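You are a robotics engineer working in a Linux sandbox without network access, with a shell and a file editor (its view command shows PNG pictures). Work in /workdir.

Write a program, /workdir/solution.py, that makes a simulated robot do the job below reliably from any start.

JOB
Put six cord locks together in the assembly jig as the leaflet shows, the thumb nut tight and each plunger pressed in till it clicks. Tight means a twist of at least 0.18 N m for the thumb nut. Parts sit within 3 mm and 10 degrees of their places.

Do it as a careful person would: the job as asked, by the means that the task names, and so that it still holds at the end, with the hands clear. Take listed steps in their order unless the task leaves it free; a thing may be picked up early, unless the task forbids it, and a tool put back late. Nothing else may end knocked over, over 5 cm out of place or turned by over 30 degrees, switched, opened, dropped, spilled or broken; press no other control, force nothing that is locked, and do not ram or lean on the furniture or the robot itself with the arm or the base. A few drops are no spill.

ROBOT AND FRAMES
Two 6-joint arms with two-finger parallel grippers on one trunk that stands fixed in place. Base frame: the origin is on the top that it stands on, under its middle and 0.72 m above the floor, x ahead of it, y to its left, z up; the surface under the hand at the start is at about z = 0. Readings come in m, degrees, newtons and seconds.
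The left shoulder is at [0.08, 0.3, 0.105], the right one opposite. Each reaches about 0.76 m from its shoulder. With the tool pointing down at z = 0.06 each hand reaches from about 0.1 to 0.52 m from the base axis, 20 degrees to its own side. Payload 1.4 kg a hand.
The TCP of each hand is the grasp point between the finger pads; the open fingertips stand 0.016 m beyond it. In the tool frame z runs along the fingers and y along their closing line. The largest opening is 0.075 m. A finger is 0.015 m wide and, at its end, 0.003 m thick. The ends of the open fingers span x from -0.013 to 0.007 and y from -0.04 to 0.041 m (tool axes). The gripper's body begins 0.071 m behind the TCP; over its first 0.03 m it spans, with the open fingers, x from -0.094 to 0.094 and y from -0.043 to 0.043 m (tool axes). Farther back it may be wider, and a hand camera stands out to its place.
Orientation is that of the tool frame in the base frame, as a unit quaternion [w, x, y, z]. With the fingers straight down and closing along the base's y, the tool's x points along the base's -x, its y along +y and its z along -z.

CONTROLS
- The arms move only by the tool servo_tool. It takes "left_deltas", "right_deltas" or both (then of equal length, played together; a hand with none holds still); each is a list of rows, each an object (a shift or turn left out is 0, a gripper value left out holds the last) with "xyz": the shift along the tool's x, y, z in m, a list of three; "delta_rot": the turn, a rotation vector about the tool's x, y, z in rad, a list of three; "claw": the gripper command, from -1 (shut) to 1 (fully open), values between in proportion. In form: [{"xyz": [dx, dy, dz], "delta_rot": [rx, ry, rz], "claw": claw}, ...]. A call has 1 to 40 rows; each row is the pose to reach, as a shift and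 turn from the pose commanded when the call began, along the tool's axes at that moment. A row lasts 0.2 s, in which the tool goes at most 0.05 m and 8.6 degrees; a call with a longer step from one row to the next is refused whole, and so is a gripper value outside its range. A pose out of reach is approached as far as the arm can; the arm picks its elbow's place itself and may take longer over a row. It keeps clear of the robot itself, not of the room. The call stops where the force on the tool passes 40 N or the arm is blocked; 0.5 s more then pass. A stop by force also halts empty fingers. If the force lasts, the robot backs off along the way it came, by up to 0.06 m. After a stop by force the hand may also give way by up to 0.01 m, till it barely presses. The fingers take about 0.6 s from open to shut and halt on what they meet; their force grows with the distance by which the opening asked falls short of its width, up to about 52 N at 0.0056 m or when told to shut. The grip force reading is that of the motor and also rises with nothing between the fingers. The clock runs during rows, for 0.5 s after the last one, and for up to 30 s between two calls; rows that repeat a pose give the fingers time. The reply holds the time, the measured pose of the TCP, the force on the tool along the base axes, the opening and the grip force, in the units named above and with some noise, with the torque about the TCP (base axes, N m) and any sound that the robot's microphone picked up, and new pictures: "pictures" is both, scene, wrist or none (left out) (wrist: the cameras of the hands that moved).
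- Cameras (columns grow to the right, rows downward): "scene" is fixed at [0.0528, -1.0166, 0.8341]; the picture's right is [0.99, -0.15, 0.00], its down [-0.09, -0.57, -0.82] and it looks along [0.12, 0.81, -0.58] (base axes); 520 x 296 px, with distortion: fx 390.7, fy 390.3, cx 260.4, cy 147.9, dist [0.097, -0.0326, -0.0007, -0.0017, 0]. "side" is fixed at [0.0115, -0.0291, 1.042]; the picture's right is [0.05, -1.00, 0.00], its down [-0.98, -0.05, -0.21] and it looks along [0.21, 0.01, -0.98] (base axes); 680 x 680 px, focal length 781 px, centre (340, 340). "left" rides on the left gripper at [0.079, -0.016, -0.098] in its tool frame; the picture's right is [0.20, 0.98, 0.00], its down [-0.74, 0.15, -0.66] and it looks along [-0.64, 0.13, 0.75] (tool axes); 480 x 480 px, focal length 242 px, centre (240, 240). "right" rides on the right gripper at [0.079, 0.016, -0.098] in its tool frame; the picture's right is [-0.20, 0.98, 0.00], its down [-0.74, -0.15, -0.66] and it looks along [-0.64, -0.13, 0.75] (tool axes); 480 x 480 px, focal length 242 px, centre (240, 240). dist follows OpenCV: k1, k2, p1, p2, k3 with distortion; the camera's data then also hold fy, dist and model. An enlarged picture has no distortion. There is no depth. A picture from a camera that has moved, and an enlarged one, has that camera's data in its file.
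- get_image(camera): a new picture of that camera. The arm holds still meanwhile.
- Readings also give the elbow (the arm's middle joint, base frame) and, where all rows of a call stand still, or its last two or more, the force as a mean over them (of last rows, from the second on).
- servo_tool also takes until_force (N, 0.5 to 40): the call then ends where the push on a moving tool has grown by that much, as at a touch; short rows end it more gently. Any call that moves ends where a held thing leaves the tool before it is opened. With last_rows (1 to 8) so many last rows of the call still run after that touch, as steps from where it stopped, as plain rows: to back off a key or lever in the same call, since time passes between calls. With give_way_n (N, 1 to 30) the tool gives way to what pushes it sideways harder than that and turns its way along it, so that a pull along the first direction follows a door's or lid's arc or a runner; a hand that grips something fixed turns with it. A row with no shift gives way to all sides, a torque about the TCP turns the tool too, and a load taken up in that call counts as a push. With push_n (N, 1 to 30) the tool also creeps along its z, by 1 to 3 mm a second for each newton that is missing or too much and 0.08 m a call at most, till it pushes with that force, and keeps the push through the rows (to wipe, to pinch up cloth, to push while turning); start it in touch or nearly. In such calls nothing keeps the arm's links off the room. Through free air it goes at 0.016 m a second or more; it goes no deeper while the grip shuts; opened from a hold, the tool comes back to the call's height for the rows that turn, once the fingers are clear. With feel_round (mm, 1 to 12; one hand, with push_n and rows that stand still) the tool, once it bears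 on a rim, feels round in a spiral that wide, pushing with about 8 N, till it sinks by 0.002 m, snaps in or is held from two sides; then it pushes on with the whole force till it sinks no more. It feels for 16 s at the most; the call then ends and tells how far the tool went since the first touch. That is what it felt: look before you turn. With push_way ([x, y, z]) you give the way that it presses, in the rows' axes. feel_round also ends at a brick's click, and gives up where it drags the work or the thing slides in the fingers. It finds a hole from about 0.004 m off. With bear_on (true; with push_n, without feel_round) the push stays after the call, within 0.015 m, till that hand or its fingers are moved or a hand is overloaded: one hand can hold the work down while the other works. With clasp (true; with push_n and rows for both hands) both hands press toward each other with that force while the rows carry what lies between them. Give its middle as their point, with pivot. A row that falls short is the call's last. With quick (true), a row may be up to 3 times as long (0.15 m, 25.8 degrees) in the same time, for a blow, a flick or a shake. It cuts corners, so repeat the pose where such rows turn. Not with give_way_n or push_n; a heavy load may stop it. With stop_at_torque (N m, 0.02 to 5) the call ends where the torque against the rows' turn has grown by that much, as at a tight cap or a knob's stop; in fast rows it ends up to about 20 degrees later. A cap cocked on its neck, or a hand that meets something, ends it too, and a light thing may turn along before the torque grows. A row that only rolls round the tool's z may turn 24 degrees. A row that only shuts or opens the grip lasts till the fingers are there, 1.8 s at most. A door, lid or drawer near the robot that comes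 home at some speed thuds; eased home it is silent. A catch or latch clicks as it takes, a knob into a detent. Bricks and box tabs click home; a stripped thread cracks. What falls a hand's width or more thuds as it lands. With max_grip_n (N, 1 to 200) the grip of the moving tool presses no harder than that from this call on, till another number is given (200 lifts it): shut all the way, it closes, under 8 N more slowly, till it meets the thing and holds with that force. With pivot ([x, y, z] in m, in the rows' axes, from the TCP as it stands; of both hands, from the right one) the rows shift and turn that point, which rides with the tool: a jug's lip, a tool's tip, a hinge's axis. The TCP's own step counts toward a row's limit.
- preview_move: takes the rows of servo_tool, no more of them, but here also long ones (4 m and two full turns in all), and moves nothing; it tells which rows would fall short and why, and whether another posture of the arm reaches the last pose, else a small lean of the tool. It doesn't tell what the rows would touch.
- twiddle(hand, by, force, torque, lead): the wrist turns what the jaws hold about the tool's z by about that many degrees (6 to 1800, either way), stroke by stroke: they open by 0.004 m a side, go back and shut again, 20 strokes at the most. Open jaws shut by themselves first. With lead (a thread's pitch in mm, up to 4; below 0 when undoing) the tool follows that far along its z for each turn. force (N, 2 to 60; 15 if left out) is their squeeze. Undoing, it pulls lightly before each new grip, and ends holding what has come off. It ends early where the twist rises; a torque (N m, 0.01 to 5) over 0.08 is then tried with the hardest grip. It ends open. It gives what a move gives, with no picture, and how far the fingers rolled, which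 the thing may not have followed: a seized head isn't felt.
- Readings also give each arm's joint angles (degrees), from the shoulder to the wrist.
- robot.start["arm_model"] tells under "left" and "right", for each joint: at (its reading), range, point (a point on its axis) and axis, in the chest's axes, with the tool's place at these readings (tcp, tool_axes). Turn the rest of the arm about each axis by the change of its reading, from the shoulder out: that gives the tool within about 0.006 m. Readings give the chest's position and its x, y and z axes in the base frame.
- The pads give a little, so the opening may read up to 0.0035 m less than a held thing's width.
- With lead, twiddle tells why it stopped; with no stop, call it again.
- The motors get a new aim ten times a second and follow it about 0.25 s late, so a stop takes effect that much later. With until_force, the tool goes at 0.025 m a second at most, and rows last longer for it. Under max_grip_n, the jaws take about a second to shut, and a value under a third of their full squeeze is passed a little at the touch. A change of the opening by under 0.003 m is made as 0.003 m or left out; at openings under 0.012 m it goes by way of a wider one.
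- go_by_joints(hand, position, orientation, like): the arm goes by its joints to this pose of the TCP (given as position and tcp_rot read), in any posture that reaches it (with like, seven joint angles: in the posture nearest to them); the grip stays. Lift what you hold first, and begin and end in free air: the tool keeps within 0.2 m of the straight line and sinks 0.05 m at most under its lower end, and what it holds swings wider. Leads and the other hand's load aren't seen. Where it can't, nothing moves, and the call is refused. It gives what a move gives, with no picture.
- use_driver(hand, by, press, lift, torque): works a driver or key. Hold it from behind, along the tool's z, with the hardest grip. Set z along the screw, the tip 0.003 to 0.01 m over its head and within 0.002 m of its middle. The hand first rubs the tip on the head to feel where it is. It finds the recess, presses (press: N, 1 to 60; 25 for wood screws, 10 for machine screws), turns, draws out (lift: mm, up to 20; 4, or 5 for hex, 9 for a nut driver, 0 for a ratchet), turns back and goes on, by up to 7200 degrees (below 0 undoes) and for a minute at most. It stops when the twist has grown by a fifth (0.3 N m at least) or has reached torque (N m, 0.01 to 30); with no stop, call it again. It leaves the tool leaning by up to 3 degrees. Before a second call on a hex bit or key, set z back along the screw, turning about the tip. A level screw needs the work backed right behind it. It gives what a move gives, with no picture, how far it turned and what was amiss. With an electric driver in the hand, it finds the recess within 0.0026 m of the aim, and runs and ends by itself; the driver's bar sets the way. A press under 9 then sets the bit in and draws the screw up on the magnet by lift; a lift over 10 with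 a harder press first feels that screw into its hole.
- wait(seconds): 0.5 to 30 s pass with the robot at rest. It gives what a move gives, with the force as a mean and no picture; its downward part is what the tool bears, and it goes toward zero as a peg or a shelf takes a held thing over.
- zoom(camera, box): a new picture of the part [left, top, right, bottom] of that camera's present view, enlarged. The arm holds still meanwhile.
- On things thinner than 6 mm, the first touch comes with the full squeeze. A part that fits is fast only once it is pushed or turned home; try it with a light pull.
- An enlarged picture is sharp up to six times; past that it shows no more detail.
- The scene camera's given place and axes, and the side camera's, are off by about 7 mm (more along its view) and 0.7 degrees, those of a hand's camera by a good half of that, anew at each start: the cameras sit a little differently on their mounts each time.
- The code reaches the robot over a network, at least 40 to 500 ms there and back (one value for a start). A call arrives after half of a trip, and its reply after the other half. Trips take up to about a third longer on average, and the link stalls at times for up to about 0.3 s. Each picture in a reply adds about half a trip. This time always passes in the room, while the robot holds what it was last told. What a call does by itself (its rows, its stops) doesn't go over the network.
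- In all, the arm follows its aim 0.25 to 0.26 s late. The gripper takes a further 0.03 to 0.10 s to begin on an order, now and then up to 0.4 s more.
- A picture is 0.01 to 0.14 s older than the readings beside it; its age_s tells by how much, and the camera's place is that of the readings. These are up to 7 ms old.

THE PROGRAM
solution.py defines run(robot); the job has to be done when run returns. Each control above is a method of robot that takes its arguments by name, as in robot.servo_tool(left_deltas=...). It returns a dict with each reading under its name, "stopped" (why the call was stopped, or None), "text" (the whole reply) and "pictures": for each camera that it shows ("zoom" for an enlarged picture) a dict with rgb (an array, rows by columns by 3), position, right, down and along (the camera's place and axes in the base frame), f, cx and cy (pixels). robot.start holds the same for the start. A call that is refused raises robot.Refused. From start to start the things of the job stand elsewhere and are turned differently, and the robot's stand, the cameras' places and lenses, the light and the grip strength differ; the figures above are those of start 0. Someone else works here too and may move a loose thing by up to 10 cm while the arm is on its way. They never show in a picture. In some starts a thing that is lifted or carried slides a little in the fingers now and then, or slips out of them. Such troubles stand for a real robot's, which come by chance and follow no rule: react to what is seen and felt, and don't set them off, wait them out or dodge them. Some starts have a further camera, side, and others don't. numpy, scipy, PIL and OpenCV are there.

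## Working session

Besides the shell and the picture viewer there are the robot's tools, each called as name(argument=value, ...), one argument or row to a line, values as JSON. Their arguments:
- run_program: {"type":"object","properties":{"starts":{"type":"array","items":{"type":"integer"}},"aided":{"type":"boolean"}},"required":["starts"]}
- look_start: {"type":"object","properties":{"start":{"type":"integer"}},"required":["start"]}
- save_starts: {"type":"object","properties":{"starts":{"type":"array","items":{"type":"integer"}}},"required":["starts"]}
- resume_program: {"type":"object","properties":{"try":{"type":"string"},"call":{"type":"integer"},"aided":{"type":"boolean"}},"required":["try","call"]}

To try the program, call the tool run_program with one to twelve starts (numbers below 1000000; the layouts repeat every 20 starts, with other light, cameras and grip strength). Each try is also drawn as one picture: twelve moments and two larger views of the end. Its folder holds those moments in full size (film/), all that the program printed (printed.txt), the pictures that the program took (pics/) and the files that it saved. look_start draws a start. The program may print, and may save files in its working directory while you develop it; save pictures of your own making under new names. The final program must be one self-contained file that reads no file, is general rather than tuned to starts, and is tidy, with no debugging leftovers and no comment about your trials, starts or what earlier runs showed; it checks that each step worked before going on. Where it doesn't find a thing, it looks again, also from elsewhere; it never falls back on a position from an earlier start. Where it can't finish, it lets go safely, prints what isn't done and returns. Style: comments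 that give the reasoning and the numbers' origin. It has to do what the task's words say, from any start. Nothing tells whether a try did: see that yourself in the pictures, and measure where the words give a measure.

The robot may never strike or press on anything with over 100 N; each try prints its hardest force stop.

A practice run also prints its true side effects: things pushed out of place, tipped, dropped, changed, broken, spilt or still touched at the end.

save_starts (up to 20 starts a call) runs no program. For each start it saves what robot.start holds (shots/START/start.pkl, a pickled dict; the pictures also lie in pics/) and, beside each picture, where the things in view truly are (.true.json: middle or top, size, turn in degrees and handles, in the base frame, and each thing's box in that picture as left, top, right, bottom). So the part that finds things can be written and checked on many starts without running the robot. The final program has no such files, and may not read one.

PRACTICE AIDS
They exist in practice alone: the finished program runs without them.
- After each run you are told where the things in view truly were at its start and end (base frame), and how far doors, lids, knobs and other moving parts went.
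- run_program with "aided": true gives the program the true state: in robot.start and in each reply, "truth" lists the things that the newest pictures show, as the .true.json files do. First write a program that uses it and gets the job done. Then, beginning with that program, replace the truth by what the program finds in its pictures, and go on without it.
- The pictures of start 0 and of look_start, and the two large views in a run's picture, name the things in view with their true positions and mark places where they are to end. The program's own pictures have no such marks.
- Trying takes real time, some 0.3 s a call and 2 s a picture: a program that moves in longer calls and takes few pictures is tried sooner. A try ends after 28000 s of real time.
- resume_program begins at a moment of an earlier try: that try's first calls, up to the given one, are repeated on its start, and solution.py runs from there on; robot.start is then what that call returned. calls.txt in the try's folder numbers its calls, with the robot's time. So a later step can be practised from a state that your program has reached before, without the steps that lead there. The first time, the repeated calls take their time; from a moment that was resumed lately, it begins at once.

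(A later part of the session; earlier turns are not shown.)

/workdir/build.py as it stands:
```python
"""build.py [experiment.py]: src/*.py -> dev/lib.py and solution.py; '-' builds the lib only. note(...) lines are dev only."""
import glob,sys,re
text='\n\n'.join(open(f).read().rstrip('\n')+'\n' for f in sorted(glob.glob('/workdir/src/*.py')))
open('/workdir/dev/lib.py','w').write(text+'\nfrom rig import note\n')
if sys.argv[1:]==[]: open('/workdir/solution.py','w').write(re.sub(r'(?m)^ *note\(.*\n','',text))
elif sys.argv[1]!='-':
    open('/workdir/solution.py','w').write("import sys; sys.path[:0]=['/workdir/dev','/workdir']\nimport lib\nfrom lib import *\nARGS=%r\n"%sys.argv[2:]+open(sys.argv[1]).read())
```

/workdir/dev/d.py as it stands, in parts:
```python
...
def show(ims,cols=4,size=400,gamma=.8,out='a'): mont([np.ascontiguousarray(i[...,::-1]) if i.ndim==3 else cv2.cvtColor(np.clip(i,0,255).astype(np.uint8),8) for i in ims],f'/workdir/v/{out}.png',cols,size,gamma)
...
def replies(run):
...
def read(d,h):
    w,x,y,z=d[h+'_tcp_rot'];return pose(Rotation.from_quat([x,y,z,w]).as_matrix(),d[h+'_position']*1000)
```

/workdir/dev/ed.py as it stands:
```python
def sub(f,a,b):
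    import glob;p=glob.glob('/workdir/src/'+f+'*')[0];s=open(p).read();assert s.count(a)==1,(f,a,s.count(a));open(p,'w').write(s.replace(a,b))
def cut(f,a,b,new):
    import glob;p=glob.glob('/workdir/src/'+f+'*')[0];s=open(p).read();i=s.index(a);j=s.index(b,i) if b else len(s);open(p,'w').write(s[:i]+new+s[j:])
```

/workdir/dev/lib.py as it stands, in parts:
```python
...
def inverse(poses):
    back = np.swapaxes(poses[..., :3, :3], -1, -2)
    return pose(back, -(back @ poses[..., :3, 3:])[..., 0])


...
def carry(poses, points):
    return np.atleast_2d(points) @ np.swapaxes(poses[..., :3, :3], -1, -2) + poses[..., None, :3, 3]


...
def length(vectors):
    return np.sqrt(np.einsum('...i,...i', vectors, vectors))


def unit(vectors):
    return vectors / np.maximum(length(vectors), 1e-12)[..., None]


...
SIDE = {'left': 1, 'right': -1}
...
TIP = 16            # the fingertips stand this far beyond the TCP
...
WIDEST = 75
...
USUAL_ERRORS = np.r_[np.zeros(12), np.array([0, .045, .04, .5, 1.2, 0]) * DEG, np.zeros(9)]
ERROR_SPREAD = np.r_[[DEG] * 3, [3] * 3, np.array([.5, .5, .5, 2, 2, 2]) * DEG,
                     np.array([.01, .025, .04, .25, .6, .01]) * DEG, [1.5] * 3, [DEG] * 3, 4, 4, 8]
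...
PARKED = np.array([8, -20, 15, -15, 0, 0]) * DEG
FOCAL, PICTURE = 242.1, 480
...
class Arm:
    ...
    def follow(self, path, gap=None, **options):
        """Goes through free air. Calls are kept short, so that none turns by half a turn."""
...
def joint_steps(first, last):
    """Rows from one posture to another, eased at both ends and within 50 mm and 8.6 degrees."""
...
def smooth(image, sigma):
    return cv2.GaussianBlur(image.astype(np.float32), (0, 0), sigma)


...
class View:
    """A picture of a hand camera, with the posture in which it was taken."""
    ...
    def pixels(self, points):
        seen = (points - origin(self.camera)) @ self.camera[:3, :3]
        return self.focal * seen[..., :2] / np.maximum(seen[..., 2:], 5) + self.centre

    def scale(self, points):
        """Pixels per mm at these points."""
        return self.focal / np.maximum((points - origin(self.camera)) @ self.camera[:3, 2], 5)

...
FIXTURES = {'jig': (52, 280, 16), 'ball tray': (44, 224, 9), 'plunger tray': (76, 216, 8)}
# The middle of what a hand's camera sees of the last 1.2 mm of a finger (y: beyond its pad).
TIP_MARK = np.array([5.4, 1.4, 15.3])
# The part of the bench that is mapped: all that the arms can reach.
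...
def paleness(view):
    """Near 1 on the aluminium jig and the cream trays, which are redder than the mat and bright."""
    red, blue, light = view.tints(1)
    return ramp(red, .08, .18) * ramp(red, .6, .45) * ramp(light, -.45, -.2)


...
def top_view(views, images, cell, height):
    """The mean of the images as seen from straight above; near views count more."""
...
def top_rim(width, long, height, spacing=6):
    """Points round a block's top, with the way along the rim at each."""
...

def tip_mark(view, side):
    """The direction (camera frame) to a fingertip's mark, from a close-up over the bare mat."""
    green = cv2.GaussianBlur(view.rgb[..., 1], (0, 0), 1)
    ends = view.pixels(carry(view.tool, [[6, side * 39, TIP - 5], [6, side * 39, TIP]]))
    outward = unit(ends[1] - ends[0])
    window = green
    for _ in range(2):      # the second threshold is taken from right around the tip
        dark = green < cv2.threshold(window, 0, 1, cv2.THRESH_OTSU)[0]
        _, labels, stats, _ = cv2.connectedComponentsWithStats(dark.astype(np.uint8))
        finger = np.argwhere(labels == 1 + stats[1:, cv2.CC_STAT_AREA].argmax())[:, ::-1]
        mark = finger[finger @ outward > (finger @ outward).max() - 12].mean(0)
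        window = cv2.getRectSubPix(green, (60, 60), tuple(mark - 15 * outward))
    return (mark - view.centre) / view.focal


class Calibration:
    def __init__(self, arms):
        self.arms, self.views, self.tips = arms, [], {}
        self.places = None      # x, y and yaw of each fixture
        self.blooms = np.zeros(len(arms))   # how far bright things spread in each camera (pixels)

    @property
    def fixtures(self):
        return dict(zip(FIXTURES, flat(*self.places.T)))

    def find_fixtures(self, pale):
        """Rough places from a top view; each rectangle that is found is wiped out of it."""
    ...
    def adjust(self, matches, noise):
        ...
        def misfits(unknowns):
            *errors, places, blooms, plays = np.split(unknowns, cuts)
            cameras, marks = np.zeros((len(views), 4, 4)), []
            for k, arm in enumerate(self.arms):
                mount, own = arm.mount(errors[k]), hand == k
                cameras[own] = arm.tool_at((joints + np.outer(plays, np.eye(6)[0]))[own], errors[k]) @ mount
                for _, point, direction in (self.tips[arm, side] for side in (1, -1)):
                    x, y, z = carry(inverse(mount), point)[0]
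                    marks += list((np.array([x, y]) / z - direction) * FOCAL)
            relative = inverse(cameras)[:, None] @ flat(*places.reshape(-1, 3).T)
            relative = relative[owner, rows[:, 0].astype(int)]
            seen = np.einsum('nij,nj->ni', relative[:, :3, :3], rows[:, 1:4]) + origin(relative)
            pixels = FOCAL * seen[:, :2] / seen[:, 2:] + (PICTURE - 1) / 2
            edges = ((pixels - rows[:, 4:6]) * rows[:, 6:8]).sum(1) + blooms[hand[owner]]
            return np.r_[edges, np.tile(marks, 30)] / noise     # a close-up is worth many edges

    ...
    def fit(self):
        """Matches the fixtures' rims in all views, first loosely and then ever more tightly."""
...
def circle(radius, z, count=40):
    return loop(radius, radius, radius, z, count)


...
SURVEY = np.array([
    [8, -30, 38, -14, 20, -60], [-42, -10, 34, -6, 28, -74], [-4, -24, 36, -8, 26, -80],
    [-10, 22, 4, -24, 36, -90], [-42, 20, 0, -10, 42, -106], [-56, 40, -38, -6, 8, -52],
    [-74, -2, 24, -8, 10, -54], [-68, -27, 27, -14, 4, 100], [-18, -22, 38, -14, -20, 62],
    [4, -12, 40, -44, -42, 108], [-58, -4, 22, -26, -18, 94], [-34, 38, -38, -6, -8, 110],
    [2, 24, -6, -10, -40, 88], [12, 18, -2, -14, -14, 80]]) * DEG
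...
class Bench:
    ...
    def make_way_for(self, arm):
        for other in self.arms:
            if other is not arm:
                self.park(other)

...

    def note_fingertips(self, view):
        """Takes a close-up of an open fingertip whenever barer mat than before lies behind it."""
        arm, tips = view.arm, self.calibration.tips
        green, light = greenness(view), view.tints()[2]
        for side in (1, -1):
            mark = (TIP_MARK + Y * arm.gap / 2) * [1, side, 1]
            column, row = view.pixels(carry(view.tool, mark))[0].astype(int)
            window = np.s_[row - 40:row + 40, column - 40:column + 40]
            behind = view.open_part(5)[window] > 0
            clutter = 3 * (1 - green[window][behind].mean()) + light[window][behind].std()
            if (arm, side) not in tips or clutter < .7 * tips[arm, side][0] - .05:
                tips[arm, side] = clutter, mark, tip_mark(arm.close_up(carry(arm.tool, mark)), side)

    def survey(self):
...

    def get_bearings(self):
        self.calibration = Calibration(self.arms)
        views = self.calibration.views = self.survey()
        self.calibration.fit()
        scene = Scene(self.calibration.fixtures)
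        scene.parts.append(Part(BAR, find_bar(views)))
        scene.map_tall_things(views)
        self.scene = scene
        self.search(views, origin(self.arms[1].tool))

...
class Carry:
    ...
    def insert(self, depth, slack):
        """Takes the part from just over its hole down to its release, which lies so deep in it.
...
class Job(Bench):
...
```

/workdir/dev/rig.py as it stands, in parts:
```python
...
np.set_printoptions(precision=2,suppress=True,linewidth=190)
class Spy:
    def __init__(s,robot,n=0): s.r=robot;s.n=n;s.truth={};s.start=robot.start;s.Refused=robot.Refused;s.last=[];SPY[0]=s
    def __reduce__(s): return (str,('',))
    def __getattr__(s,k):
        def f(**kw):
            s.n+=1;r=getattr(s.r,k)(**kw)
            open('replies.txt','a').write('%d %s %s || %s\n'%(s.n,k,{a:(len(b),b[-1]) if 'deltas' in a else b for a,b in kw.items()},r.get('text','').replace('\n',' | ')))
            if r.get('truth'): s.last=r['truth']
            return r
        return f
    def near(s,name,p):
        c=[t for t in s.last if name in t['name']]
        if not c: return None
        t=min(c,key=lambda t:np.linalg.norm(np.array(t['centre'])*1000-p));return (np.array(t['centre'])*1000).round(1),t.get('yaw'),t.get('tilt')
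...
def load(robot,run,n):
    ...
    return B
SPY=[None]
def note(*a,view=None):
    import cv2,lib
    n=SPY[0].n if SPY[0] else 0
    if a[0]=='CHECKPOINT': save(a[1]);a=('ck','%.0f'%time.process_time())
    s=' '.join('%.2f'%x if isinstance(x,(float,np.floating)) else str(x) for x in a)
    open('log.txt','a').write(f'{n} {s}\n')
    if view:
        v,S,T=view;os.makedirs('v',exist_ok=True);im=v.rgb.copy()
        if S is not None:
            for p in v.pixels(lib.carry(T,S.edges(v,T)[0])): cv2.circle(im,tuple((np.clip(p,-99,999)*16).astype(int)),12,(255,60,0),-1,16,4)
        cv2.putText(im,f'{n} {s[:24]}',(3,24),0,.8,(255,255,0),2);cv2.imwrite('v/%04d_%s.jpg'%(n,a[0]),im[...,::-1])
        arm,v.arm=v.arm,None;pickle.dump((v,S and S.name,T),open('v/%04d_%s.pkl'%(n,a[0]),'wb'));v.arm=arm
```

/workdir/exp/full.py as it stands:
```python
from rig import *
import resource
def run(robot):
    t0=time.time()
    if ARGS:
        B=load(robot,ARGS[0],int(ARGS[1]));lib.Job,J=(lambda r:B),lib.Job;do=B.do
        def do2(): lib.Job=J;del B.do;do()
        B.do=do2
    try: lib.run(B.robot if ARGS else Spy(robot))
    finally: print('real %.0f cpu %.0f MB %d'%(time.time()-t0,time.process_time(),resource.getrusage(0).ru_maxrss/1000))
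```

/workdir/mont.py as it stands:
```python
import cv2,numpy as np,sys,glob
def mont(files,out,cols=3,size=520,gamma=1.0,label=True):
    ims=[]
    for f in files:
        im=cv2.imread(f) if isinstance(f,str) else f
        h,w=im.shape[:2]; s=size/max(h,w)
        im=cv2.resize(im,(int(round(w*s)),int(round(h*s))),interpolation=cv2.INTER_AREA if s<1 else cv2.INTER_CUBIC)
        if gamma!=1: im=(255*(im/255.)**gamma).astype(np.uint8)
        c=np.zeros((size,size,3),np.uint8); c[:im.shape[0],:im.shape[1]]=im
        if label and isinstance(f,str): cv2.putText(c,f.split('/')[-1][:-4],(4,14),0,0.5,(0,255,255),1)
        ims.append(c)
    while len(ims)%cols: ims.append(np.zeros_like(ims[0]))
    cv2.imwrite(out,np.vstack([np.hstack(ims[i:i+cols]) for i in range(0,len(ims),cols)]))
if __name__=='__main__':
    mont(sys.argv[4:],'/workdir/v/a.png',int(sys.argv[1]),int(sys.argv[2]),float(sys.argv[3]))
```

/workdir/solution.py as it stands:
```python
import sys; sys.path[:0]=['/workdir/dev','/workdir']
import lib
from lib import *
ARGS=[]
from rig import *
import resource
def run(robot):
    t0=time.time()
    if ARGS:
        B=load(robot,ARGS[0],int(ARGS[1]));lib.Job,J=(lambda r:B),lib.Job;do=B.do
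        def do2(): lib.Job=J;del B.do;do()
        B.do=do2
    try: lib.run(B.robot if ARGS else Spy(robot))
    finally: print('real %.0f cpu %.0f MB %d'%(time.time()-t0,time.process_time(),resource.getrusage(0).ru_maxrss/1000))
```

```bash
cd /workdir && cat > /tmp/t.py <<'EOF'
import sys; sys.path.insert(0,'dev')
from d import *
R=replies('028_start201')
for n in sorted(R):
    if "'claw': -1" in R[n]['call'] and n<470: print(n,R[n]['call'][15:30],R[n]['left_finger_gap'],R[n]['right_finger_gap'],R[n]['left_gripper_force'],R[n]['right_gripper_force'],R[n]['clock'],R[n]['extra'][:1])
for n in range(411,418): print(n,R[n]['call'][-60:],R[n].get('right_finger_gap'),R[n].get('clock'))
B=pickle.load(open(sorted(glob.glob('runs/028_start202/ck/*'))[0],'rb')) if glob.glob('runs/028_start202/ck/*') else None
if B: print(B.calibration.places,[a.errors[:12] for a in B.arms])
EOF
python3 /tmp/t.py; ls runs/028_start202/ck runs/028_start202/pics | head; du -sh runs; df -h . | tail -1; python3 mont.py 2 680 1 shots/2/pics/*side.png runs/028_start202/v/1657_measure.jpg
```

```text
342 {'left_deltas': 0.0198 0.075 19.4 0.0 659.7 []
373 {'left_deltas': 0.0176 0.075 18.4 0.1 694.8 []
392 {'left_deltas': 0.0174 0.075 17.7 0.1 720.4 []
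415 {'right_deltas' 0.0264 0.0 0.0 27.0 755.1 []
432 {'right_deltas' 0.0264 0.0 0.1 36.2 778.3 []
445 {'right_deltas' 0.0264 0.0 0.0 17.4 798.4 []
457 {'right_deltas' 0.0264 0.0 0.1 29.7 818.0 []
468 {'left_deltas': 0.0174 0.0748 20.2 0.2 840.3 []
411 68220938074, -0.00149781931674652, 0.0010040964900808736]})} 0.0301 749.9
412 789956006, -0.002920879832896677, -0.0018039987648005758]})} 0.0301 751.0
413 50759499657, -0.001420598426484972, 0.000571989520504145]})} 0.0301 752.1
414 414 zoom {'camera': 'right', 'box': [188, 164, 268, 244]} None None
415 tool {'right_deltas': (1, {'claw': -1.0}), 'max_grip_n': 20} 0.0 755.1
416 law': np.float64(-0.19999999999999996)}), 'max_grip_n': 200} 0.0299 756.4
417 901012517, 0.0018402298740453143, -9.001904946042942e-05]})} 0.0299 757.7
runs/028_start202/pics:
000_left.json
000_left.png
000_right.json
000_right.png
000_scene.json
000_scene.png
000_side.json
000_side.png
003_left.json
4.5G	runs
/dev/vda        252G  6.0G   76G   8% /ls: cannot access 'runs/028_start202/ck': No such file or directory
```

View /workdir/v/a.png

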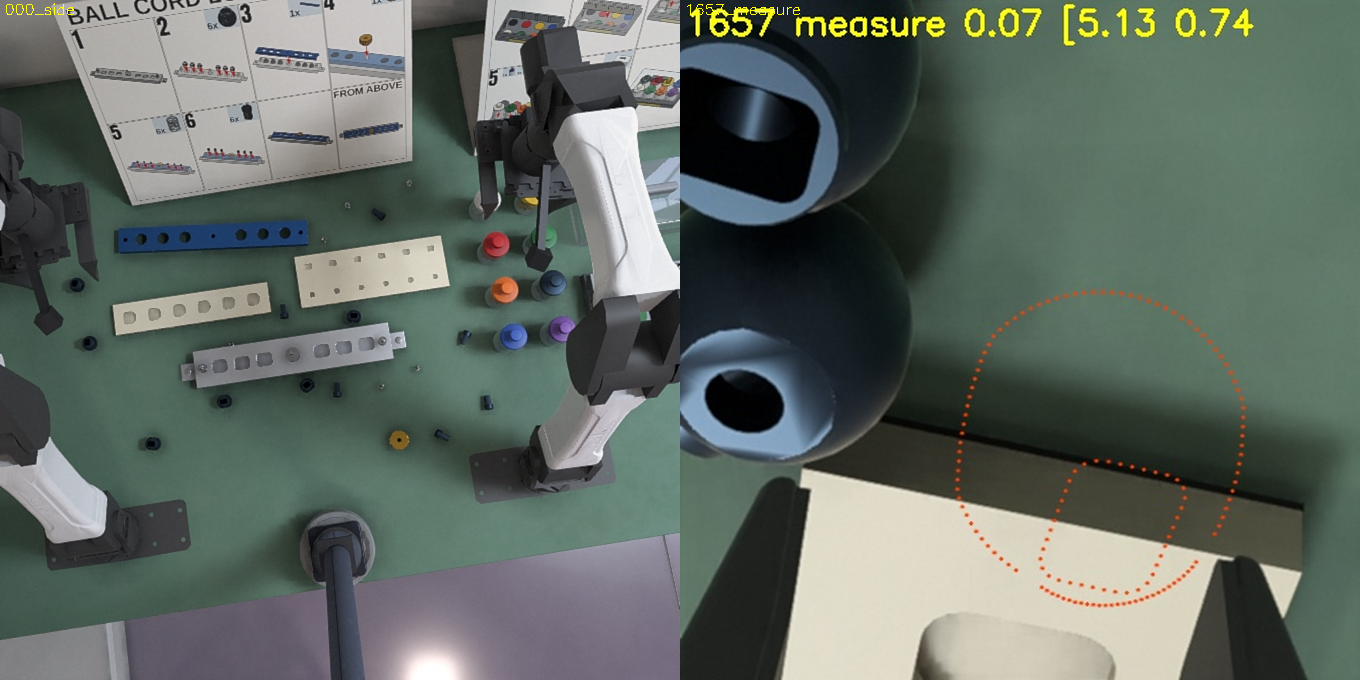

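```bash
cd /workdir && ls runs/028_start201/pics | grep json | head -48 | tr '\n' ' '; cat runs/028_start201/pics/004_zoom.json | tr -d ' \n'; echo; head -8 runs/028_start201/calls.txt | cut -c1-160; python3 -c "
import json;print(json.load(open(sorted(__import__('glob').glob('shots/2/pics/*side.true.json'))[0])).__repr__()[:400])"
```

```text
000_left.json 000_right.json 000_scene.json 000_side.json 004_left.json 005_zoom.json 006_zoom.json 007_left.json 009_left.json 010_left.json 012_left.json 013_left.json 015_left.json 018_left.json 019_left.json 021_left.json 022_left.json 024_left.json 025_left.json 027_left.json 030_right.json 031_zoom.json 032_zoom.json 033_right.json 035_right.json 036_zoom.json 037_right.json 039_right.json 040_zoom.json 041_right.json 043_right.json 046_right.json 047_right.json 049_right.json 050_zoom.json 051_right.json 053_zoom.json 054_right.json 055_right.json 057_right.json 062_zoom.json 063_zoom.json 064_zoom.json 065_zoom.json 066_zoom.json 069_zoom.json 070_zoom.json 071_zoom.json 
1 2.5 s servo_tool
2 5.0 s servo_tool
3 8.6 s servo_tool
4 9.2 s zoom
5 9.8 s zoom
6 13.7 s servo_tool
7 16.5 s servo_tool
8 19.6 s servo_tool
{'time_s': 0.0, 'things': [{'name': 'keeper bar', 'centre': [0.462, 0.114, 0.006], 'size': [0.276, 0.036, 0.011], 'yaw': -96.0, 'tilt': 0, 'foot_top_z': [0.0, 0.011], 'box': [118, 220, 308, 254]}, {'name': 'cord lock ball', 'centre': [0.331, 0.308, 0.01], 'size': [0.022, 0.018, 0.02], 'yaw': -6.0, 'tilt': 0, 'foot_top_z': [0.0, 0.021], 'box': [82, 336, 98, 351]}, {'name': 'small spring', 'centre':cat: runs/028_start201/pics/004_zoom.json: No such file or directory
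```

```bash
cd /workdir && cat >> dev/d.py <<'EOF'
class Fake:
    start={h+k:v for h in ('left','right') for k,v in (('_tcp_rot',[0,0,1,0]),('_position',[.4,.3 if h=='left' else -.3,.13]),('_finger_gap',.075))}
def from_pics(run):
    import json,os
    fs=sorted(glob.glob(f'/workdir/runs/{run}/pics/*.json'),key=lambda f:int(os.path.basename(f).split('_')[0]))
    fs=[f for f in fs if '/000_' not in f and 'true' not in f]
    arms=[Arm(Fake,h) for h in SIDE];C=Calibration(arms)
    for f in fs:
        p=json.load(open(f));p['rgb']=cv2.imread(f[:-4]+'png')[...,::-1]
        if 'zoom' in f:
            v=View(arm,p);marks={s:(TIP_MARK+Y*37.5)*[1,s,1] for s in (1,-1)};d={s:length(v.pixels(carry(v.tool,m))[0]-240) for s,m in marks.items()};s=min(d,key=d.get)
            if d[s]>15: break
            C.tips[arm,s]=0,marks[s],tip_mark(v,s);C.__dict__.setdefault('zooms',{})[arm.hand,s]=v
        elif len(C.views)==2*len(SURVEY): break
        else: arm=arms['right' in f];C.views.append(View(arm,p))
    return C
def overlay(C,v):
    im=v.rgb.copy()
    for (n,size),P,c in zip(FIXTURES.items(),C.fixtures.values(),[(255,0,0),(0,0,255),(255,0,255)]):
        W=carry(P,top_rim(*size)[0]);W=W[v.scale(W)<20]
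        for p in v.pixels(W): cv2.circle(im,tuple((np.clip(p,-99,999)*16).astype(int)),24,c,-1,16,4)
    return im
EOF
cat > /tmp/t.py <<'EOF'
import sys; sys.path.insert(0,'dev')
from d import *
ims=[]
for run in ('028_start201','028_start202'):
    C=from_pics(run);pale=[paleness(v) for v in C.views]
    ims+=[255*top_view(C.views,pale,4,10)[40:220],255*top_view(C.views,map(greenness,C.views),4,5)[40:220]]
    C.find_fixtures(pale);print(C.places.ravel());C.places=None
    print(C.fit(),C.places.ravel())
    for a in C.arms: print((a.errors-USUAL_ERRORS)/ERROR_SPREAD)
    ims+=[overlay(C,C.views[k]) for k in (4,10,18,24)]
show(ims,6,260)
EOF
python3 /tmp/t.py
```

```text
[211.44  75.08   0.13 306.   202.     0.   327.93 -73.29   0.03]
0.07262990276683798 [202.37  74.6   -0.   292.55 209.51  -0.   309.9  -59.33  -0.  ]
[ 0.47 -1.37 -1.01 -0.29  0.54 -1.   -0.51  1.2   0.61  1.42  1.51 -0.63  0.   -0.31 -1.    1.84 -0.24  0.   -0.65  0.11  0.64  0.2  -0.46 -0.08 -0.81 -0.47 -0.05]
[  0.13  -0.48   0.02   0.28  -0.53  -1.59   0.01  -0.13  -1.37   2.25   0.36   7.94   0.     0.55   0.97   1.46  -0.22   0.     1.59   5.54  10.75   0.2  -12.35  14.1    8.51   3.19  -0.97]
[ 362.    154.      0.    268.85   54.53   -0.13  370.   -118.      0.  ]
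0.16291298896019613 [346.41 199.24   0.03 261.65  65.44   0.03 375.45 -93.66   0.03]
[ 0.46 -3.23  1.69  0.92  2.56 -8.07  0.85 -2.56 -3.75  2.64 -0.33  0.83  0.    3.33 -0.74  3.68 -4.04  0.   -2.45  0.82  2.71 -0.54 -0.34 -0.2   1.03 -0.67 -0.27]
[-0.79 -2.94  1.55 -0.92 -2.56 -4.89  0.77 -0.49 -1.34 -1.07  1.35 -2.65  0.   -4.85  0.41 -0.02 -1.02  0.    0.26  0.46 -0.19  0.37  0.47  0.13 -0.02 -1.38  0.08]
```

View /workdir/v/a.png

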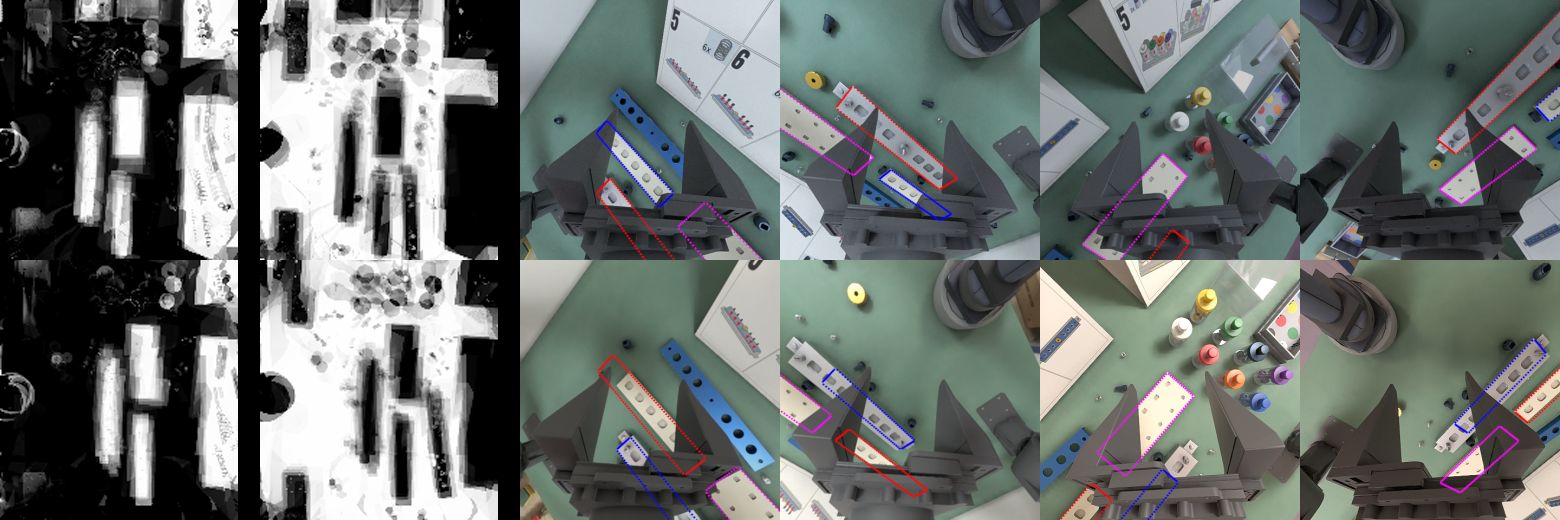

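```bash
cd /workdir && cat > /tmp/t.py <<'EOF'
import sys; sys.path.insert(0,'dev')
from d import *
ims=[]
for run in ('028_start201','028_start202'):
    C=from_pics(run)
    for (a,s),(_,m,dr) in C.tips.items():
        v=C.zooms[a.hand,s];im=v.rgb.copy();cv2.circle(im,tuple((dr*v.focal+v.centre).astype(int)),7,(255,0,0),-1);ims.append(im)
show(ims,8,190)
EOF
python3 /tmp/t.py
```

```text
(no output)
```

View /workdir/v/a.png

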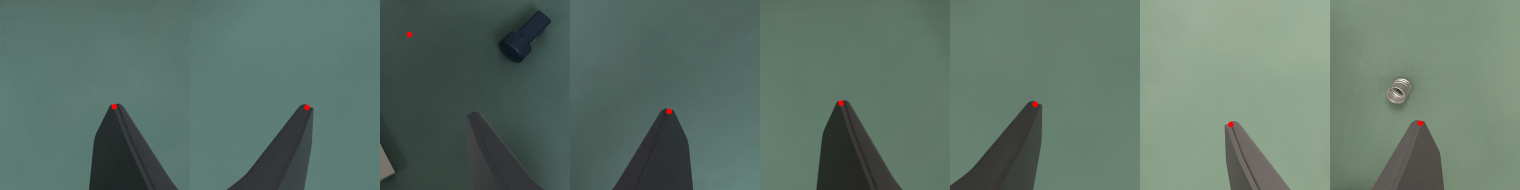

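```bash
cd /workdir && cat > /tmp/e.py <<'EOF'
import sys; sys.path.insert(0,'dev')
from ed import sub,cut
cut('f_',"def tip_mark(view, side):","class Calibration",'''def tip_direction(close_ups, side):
    """The direction (camera frame) to an open fingertip's mark. In close-ups from several postures
    the grey finger stays put, and what lies behind it is mostly the green mat."""
    view = close_ups[0]
    green = np.percentile([each.rgb @ [-1., 1, 0] for each in close_ups], 70, axis=0)
    green = window = cv2.normalize(smooth(green, 1), None, 0, 255, cv2.NORM_MINMAX, cv2.CV_8U)
    ends = view.pixels(carry(view.tool, [[6, side * 39, TIP - 5], [6, side * 39, TIP]]))
    outward = unit(ends[1] - ends[0])
    for _ in range(2):      # the second threshold is taken from right around the tip
        grey = green < cv2.threshold(window, 0, 1, cv2.THRESH_OTSU)[0]
        _, labels, stats, _ = cv2.connectedComponentsWithStats(grey.astype(np.uint8))
        finger = np.argwhere(labels == 1 + stats[1:, cv2.CC_STAT_AREA].argmax())[:, ::-1]
        mark = finger[finger @ outward > (finger @ outward).max() - 12].mean(0)
        window = cv2.getRectSubPix(green, (60, 60), tuple(mark - 15 * outward))
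    return (mark - view.centre) / view.focal


''')
sub('f_',"""# The middle of what a hand's camera sees of the last 1.2 mm of a finger (y: beyond its pad).
TIP_MARK = np.array([5.4, 1.4, 15.3])""","""# The middle of what a hand's camera sees of the last 1.2 mm of each open finger.
TIP_MARKS = {side: np.array([5.4, side * (WIDEST / 2 + 1.4), 15.3]) for side in (1, -1)}""")
sub('f_',"""    def __init__(self, arms):
        self.arms, self.views, self.tips = arms, [], {}
""","""    def __init__(self, arms, views, close_ups):
        self.arms, self.views = arms, views
        self.tips = {(arm, side): tip_direction(some, side) for (arm, side), some in close_ups.items()}
""")
sub('f_',"""                for _, point, direction in (self.tips[arm, side] for side in (1, -1)):
                    x, y, z = carry(inverse(mount), point)[0]
                    marks += list((np.array([x, y]) / z - direction) * FOCAL)""","""                for side, mark in TIP_MARKS.items():
                    x, y, z = carry(inverse(mount), mark)[0]
                    marks += list((np.array([x, y]) / z - self.tips[arm, side]) * FOCAL)""")
cut('k_',"    def note_fingertips","    def get_bearings",'''    def survey(self, fingertips=None):
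        """Pictures of the whole bench. Close-ups of the fingertips go into a dict, if one is given."""
        views = []
        for arm in self.arms:
            self.make_way_for(None)
            for count, joints in enumerate(SURVEY * arm.mirror):
                arm.follow(joint_steps(arm.joints, joints), WIDEST, pictures='wrist')
                views.append(View(arm, arm.reply['pictures'][arm.hand]))
                if fingertips is not None and count % 2:
                    for side, mark in TIP_MARKS.items():
                        column, row = (views[-1].pixels(carry(views[-1].tool, mark))[0] - 40).round()
                        box = [int(edge) for edge in (column, row, column + 80, row + 80)]
                        fingertips.setdefault((arm, side), []).append(arm.view(box))
            arm.follow(joint_steps(arm.joints, PARKED * arm.mirror))
        return views

''')
sub('k_',"""        self.calibration = Calibration(self.arms)
        views = self.calibration.views = self.survey()
""","""        fingertips = {}
        views = self.survey(fingertips)
        self.calibration = Calibration(self.arms, views, fingertips)
""")
s=open('dev/rig.py').read()
s=s.replace("            s.n+=1;r=","            if time.time()-T0>CAP[0]: raise SystemError('time cap')\n            s.n+=1;r=").replace("class Spy:","T0=time.time();CAP=[4000]\nclass Spy:")
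s=s.replace("    if a[0]=='CHECKPOINT'","    if a[0]=='TROUBLE':\n        NT.append(1)\n        if len(NT)>9: CAP[0]=0\n    if a[0]=='inspect':\n        NI[0]=0 if a[-1] else NI[0]+1\n        if NI[0]>90: CAP[0]=0\n    if a[0]=='CHECKPOINT'").replace("SPY=[None]","SPY=[None];NT=[];NI=[0]")
open('dev/rig.py','w').write(s)
EOF
python3 /tmp/e.py
cat > exp/surv.py <<'EOF'
from rig import *
def run(robot):
    B=Job(Spy(robot));tips={};views=B.survey(tips)
    for a in B.arms: a.reply=None
    pickle.dump((B,views,tips),open('s.pkl','wb'))
EOF
python3 build.py exp/surv.py; rm -rf runs/028_start202/v
```

```text
(no output)
```

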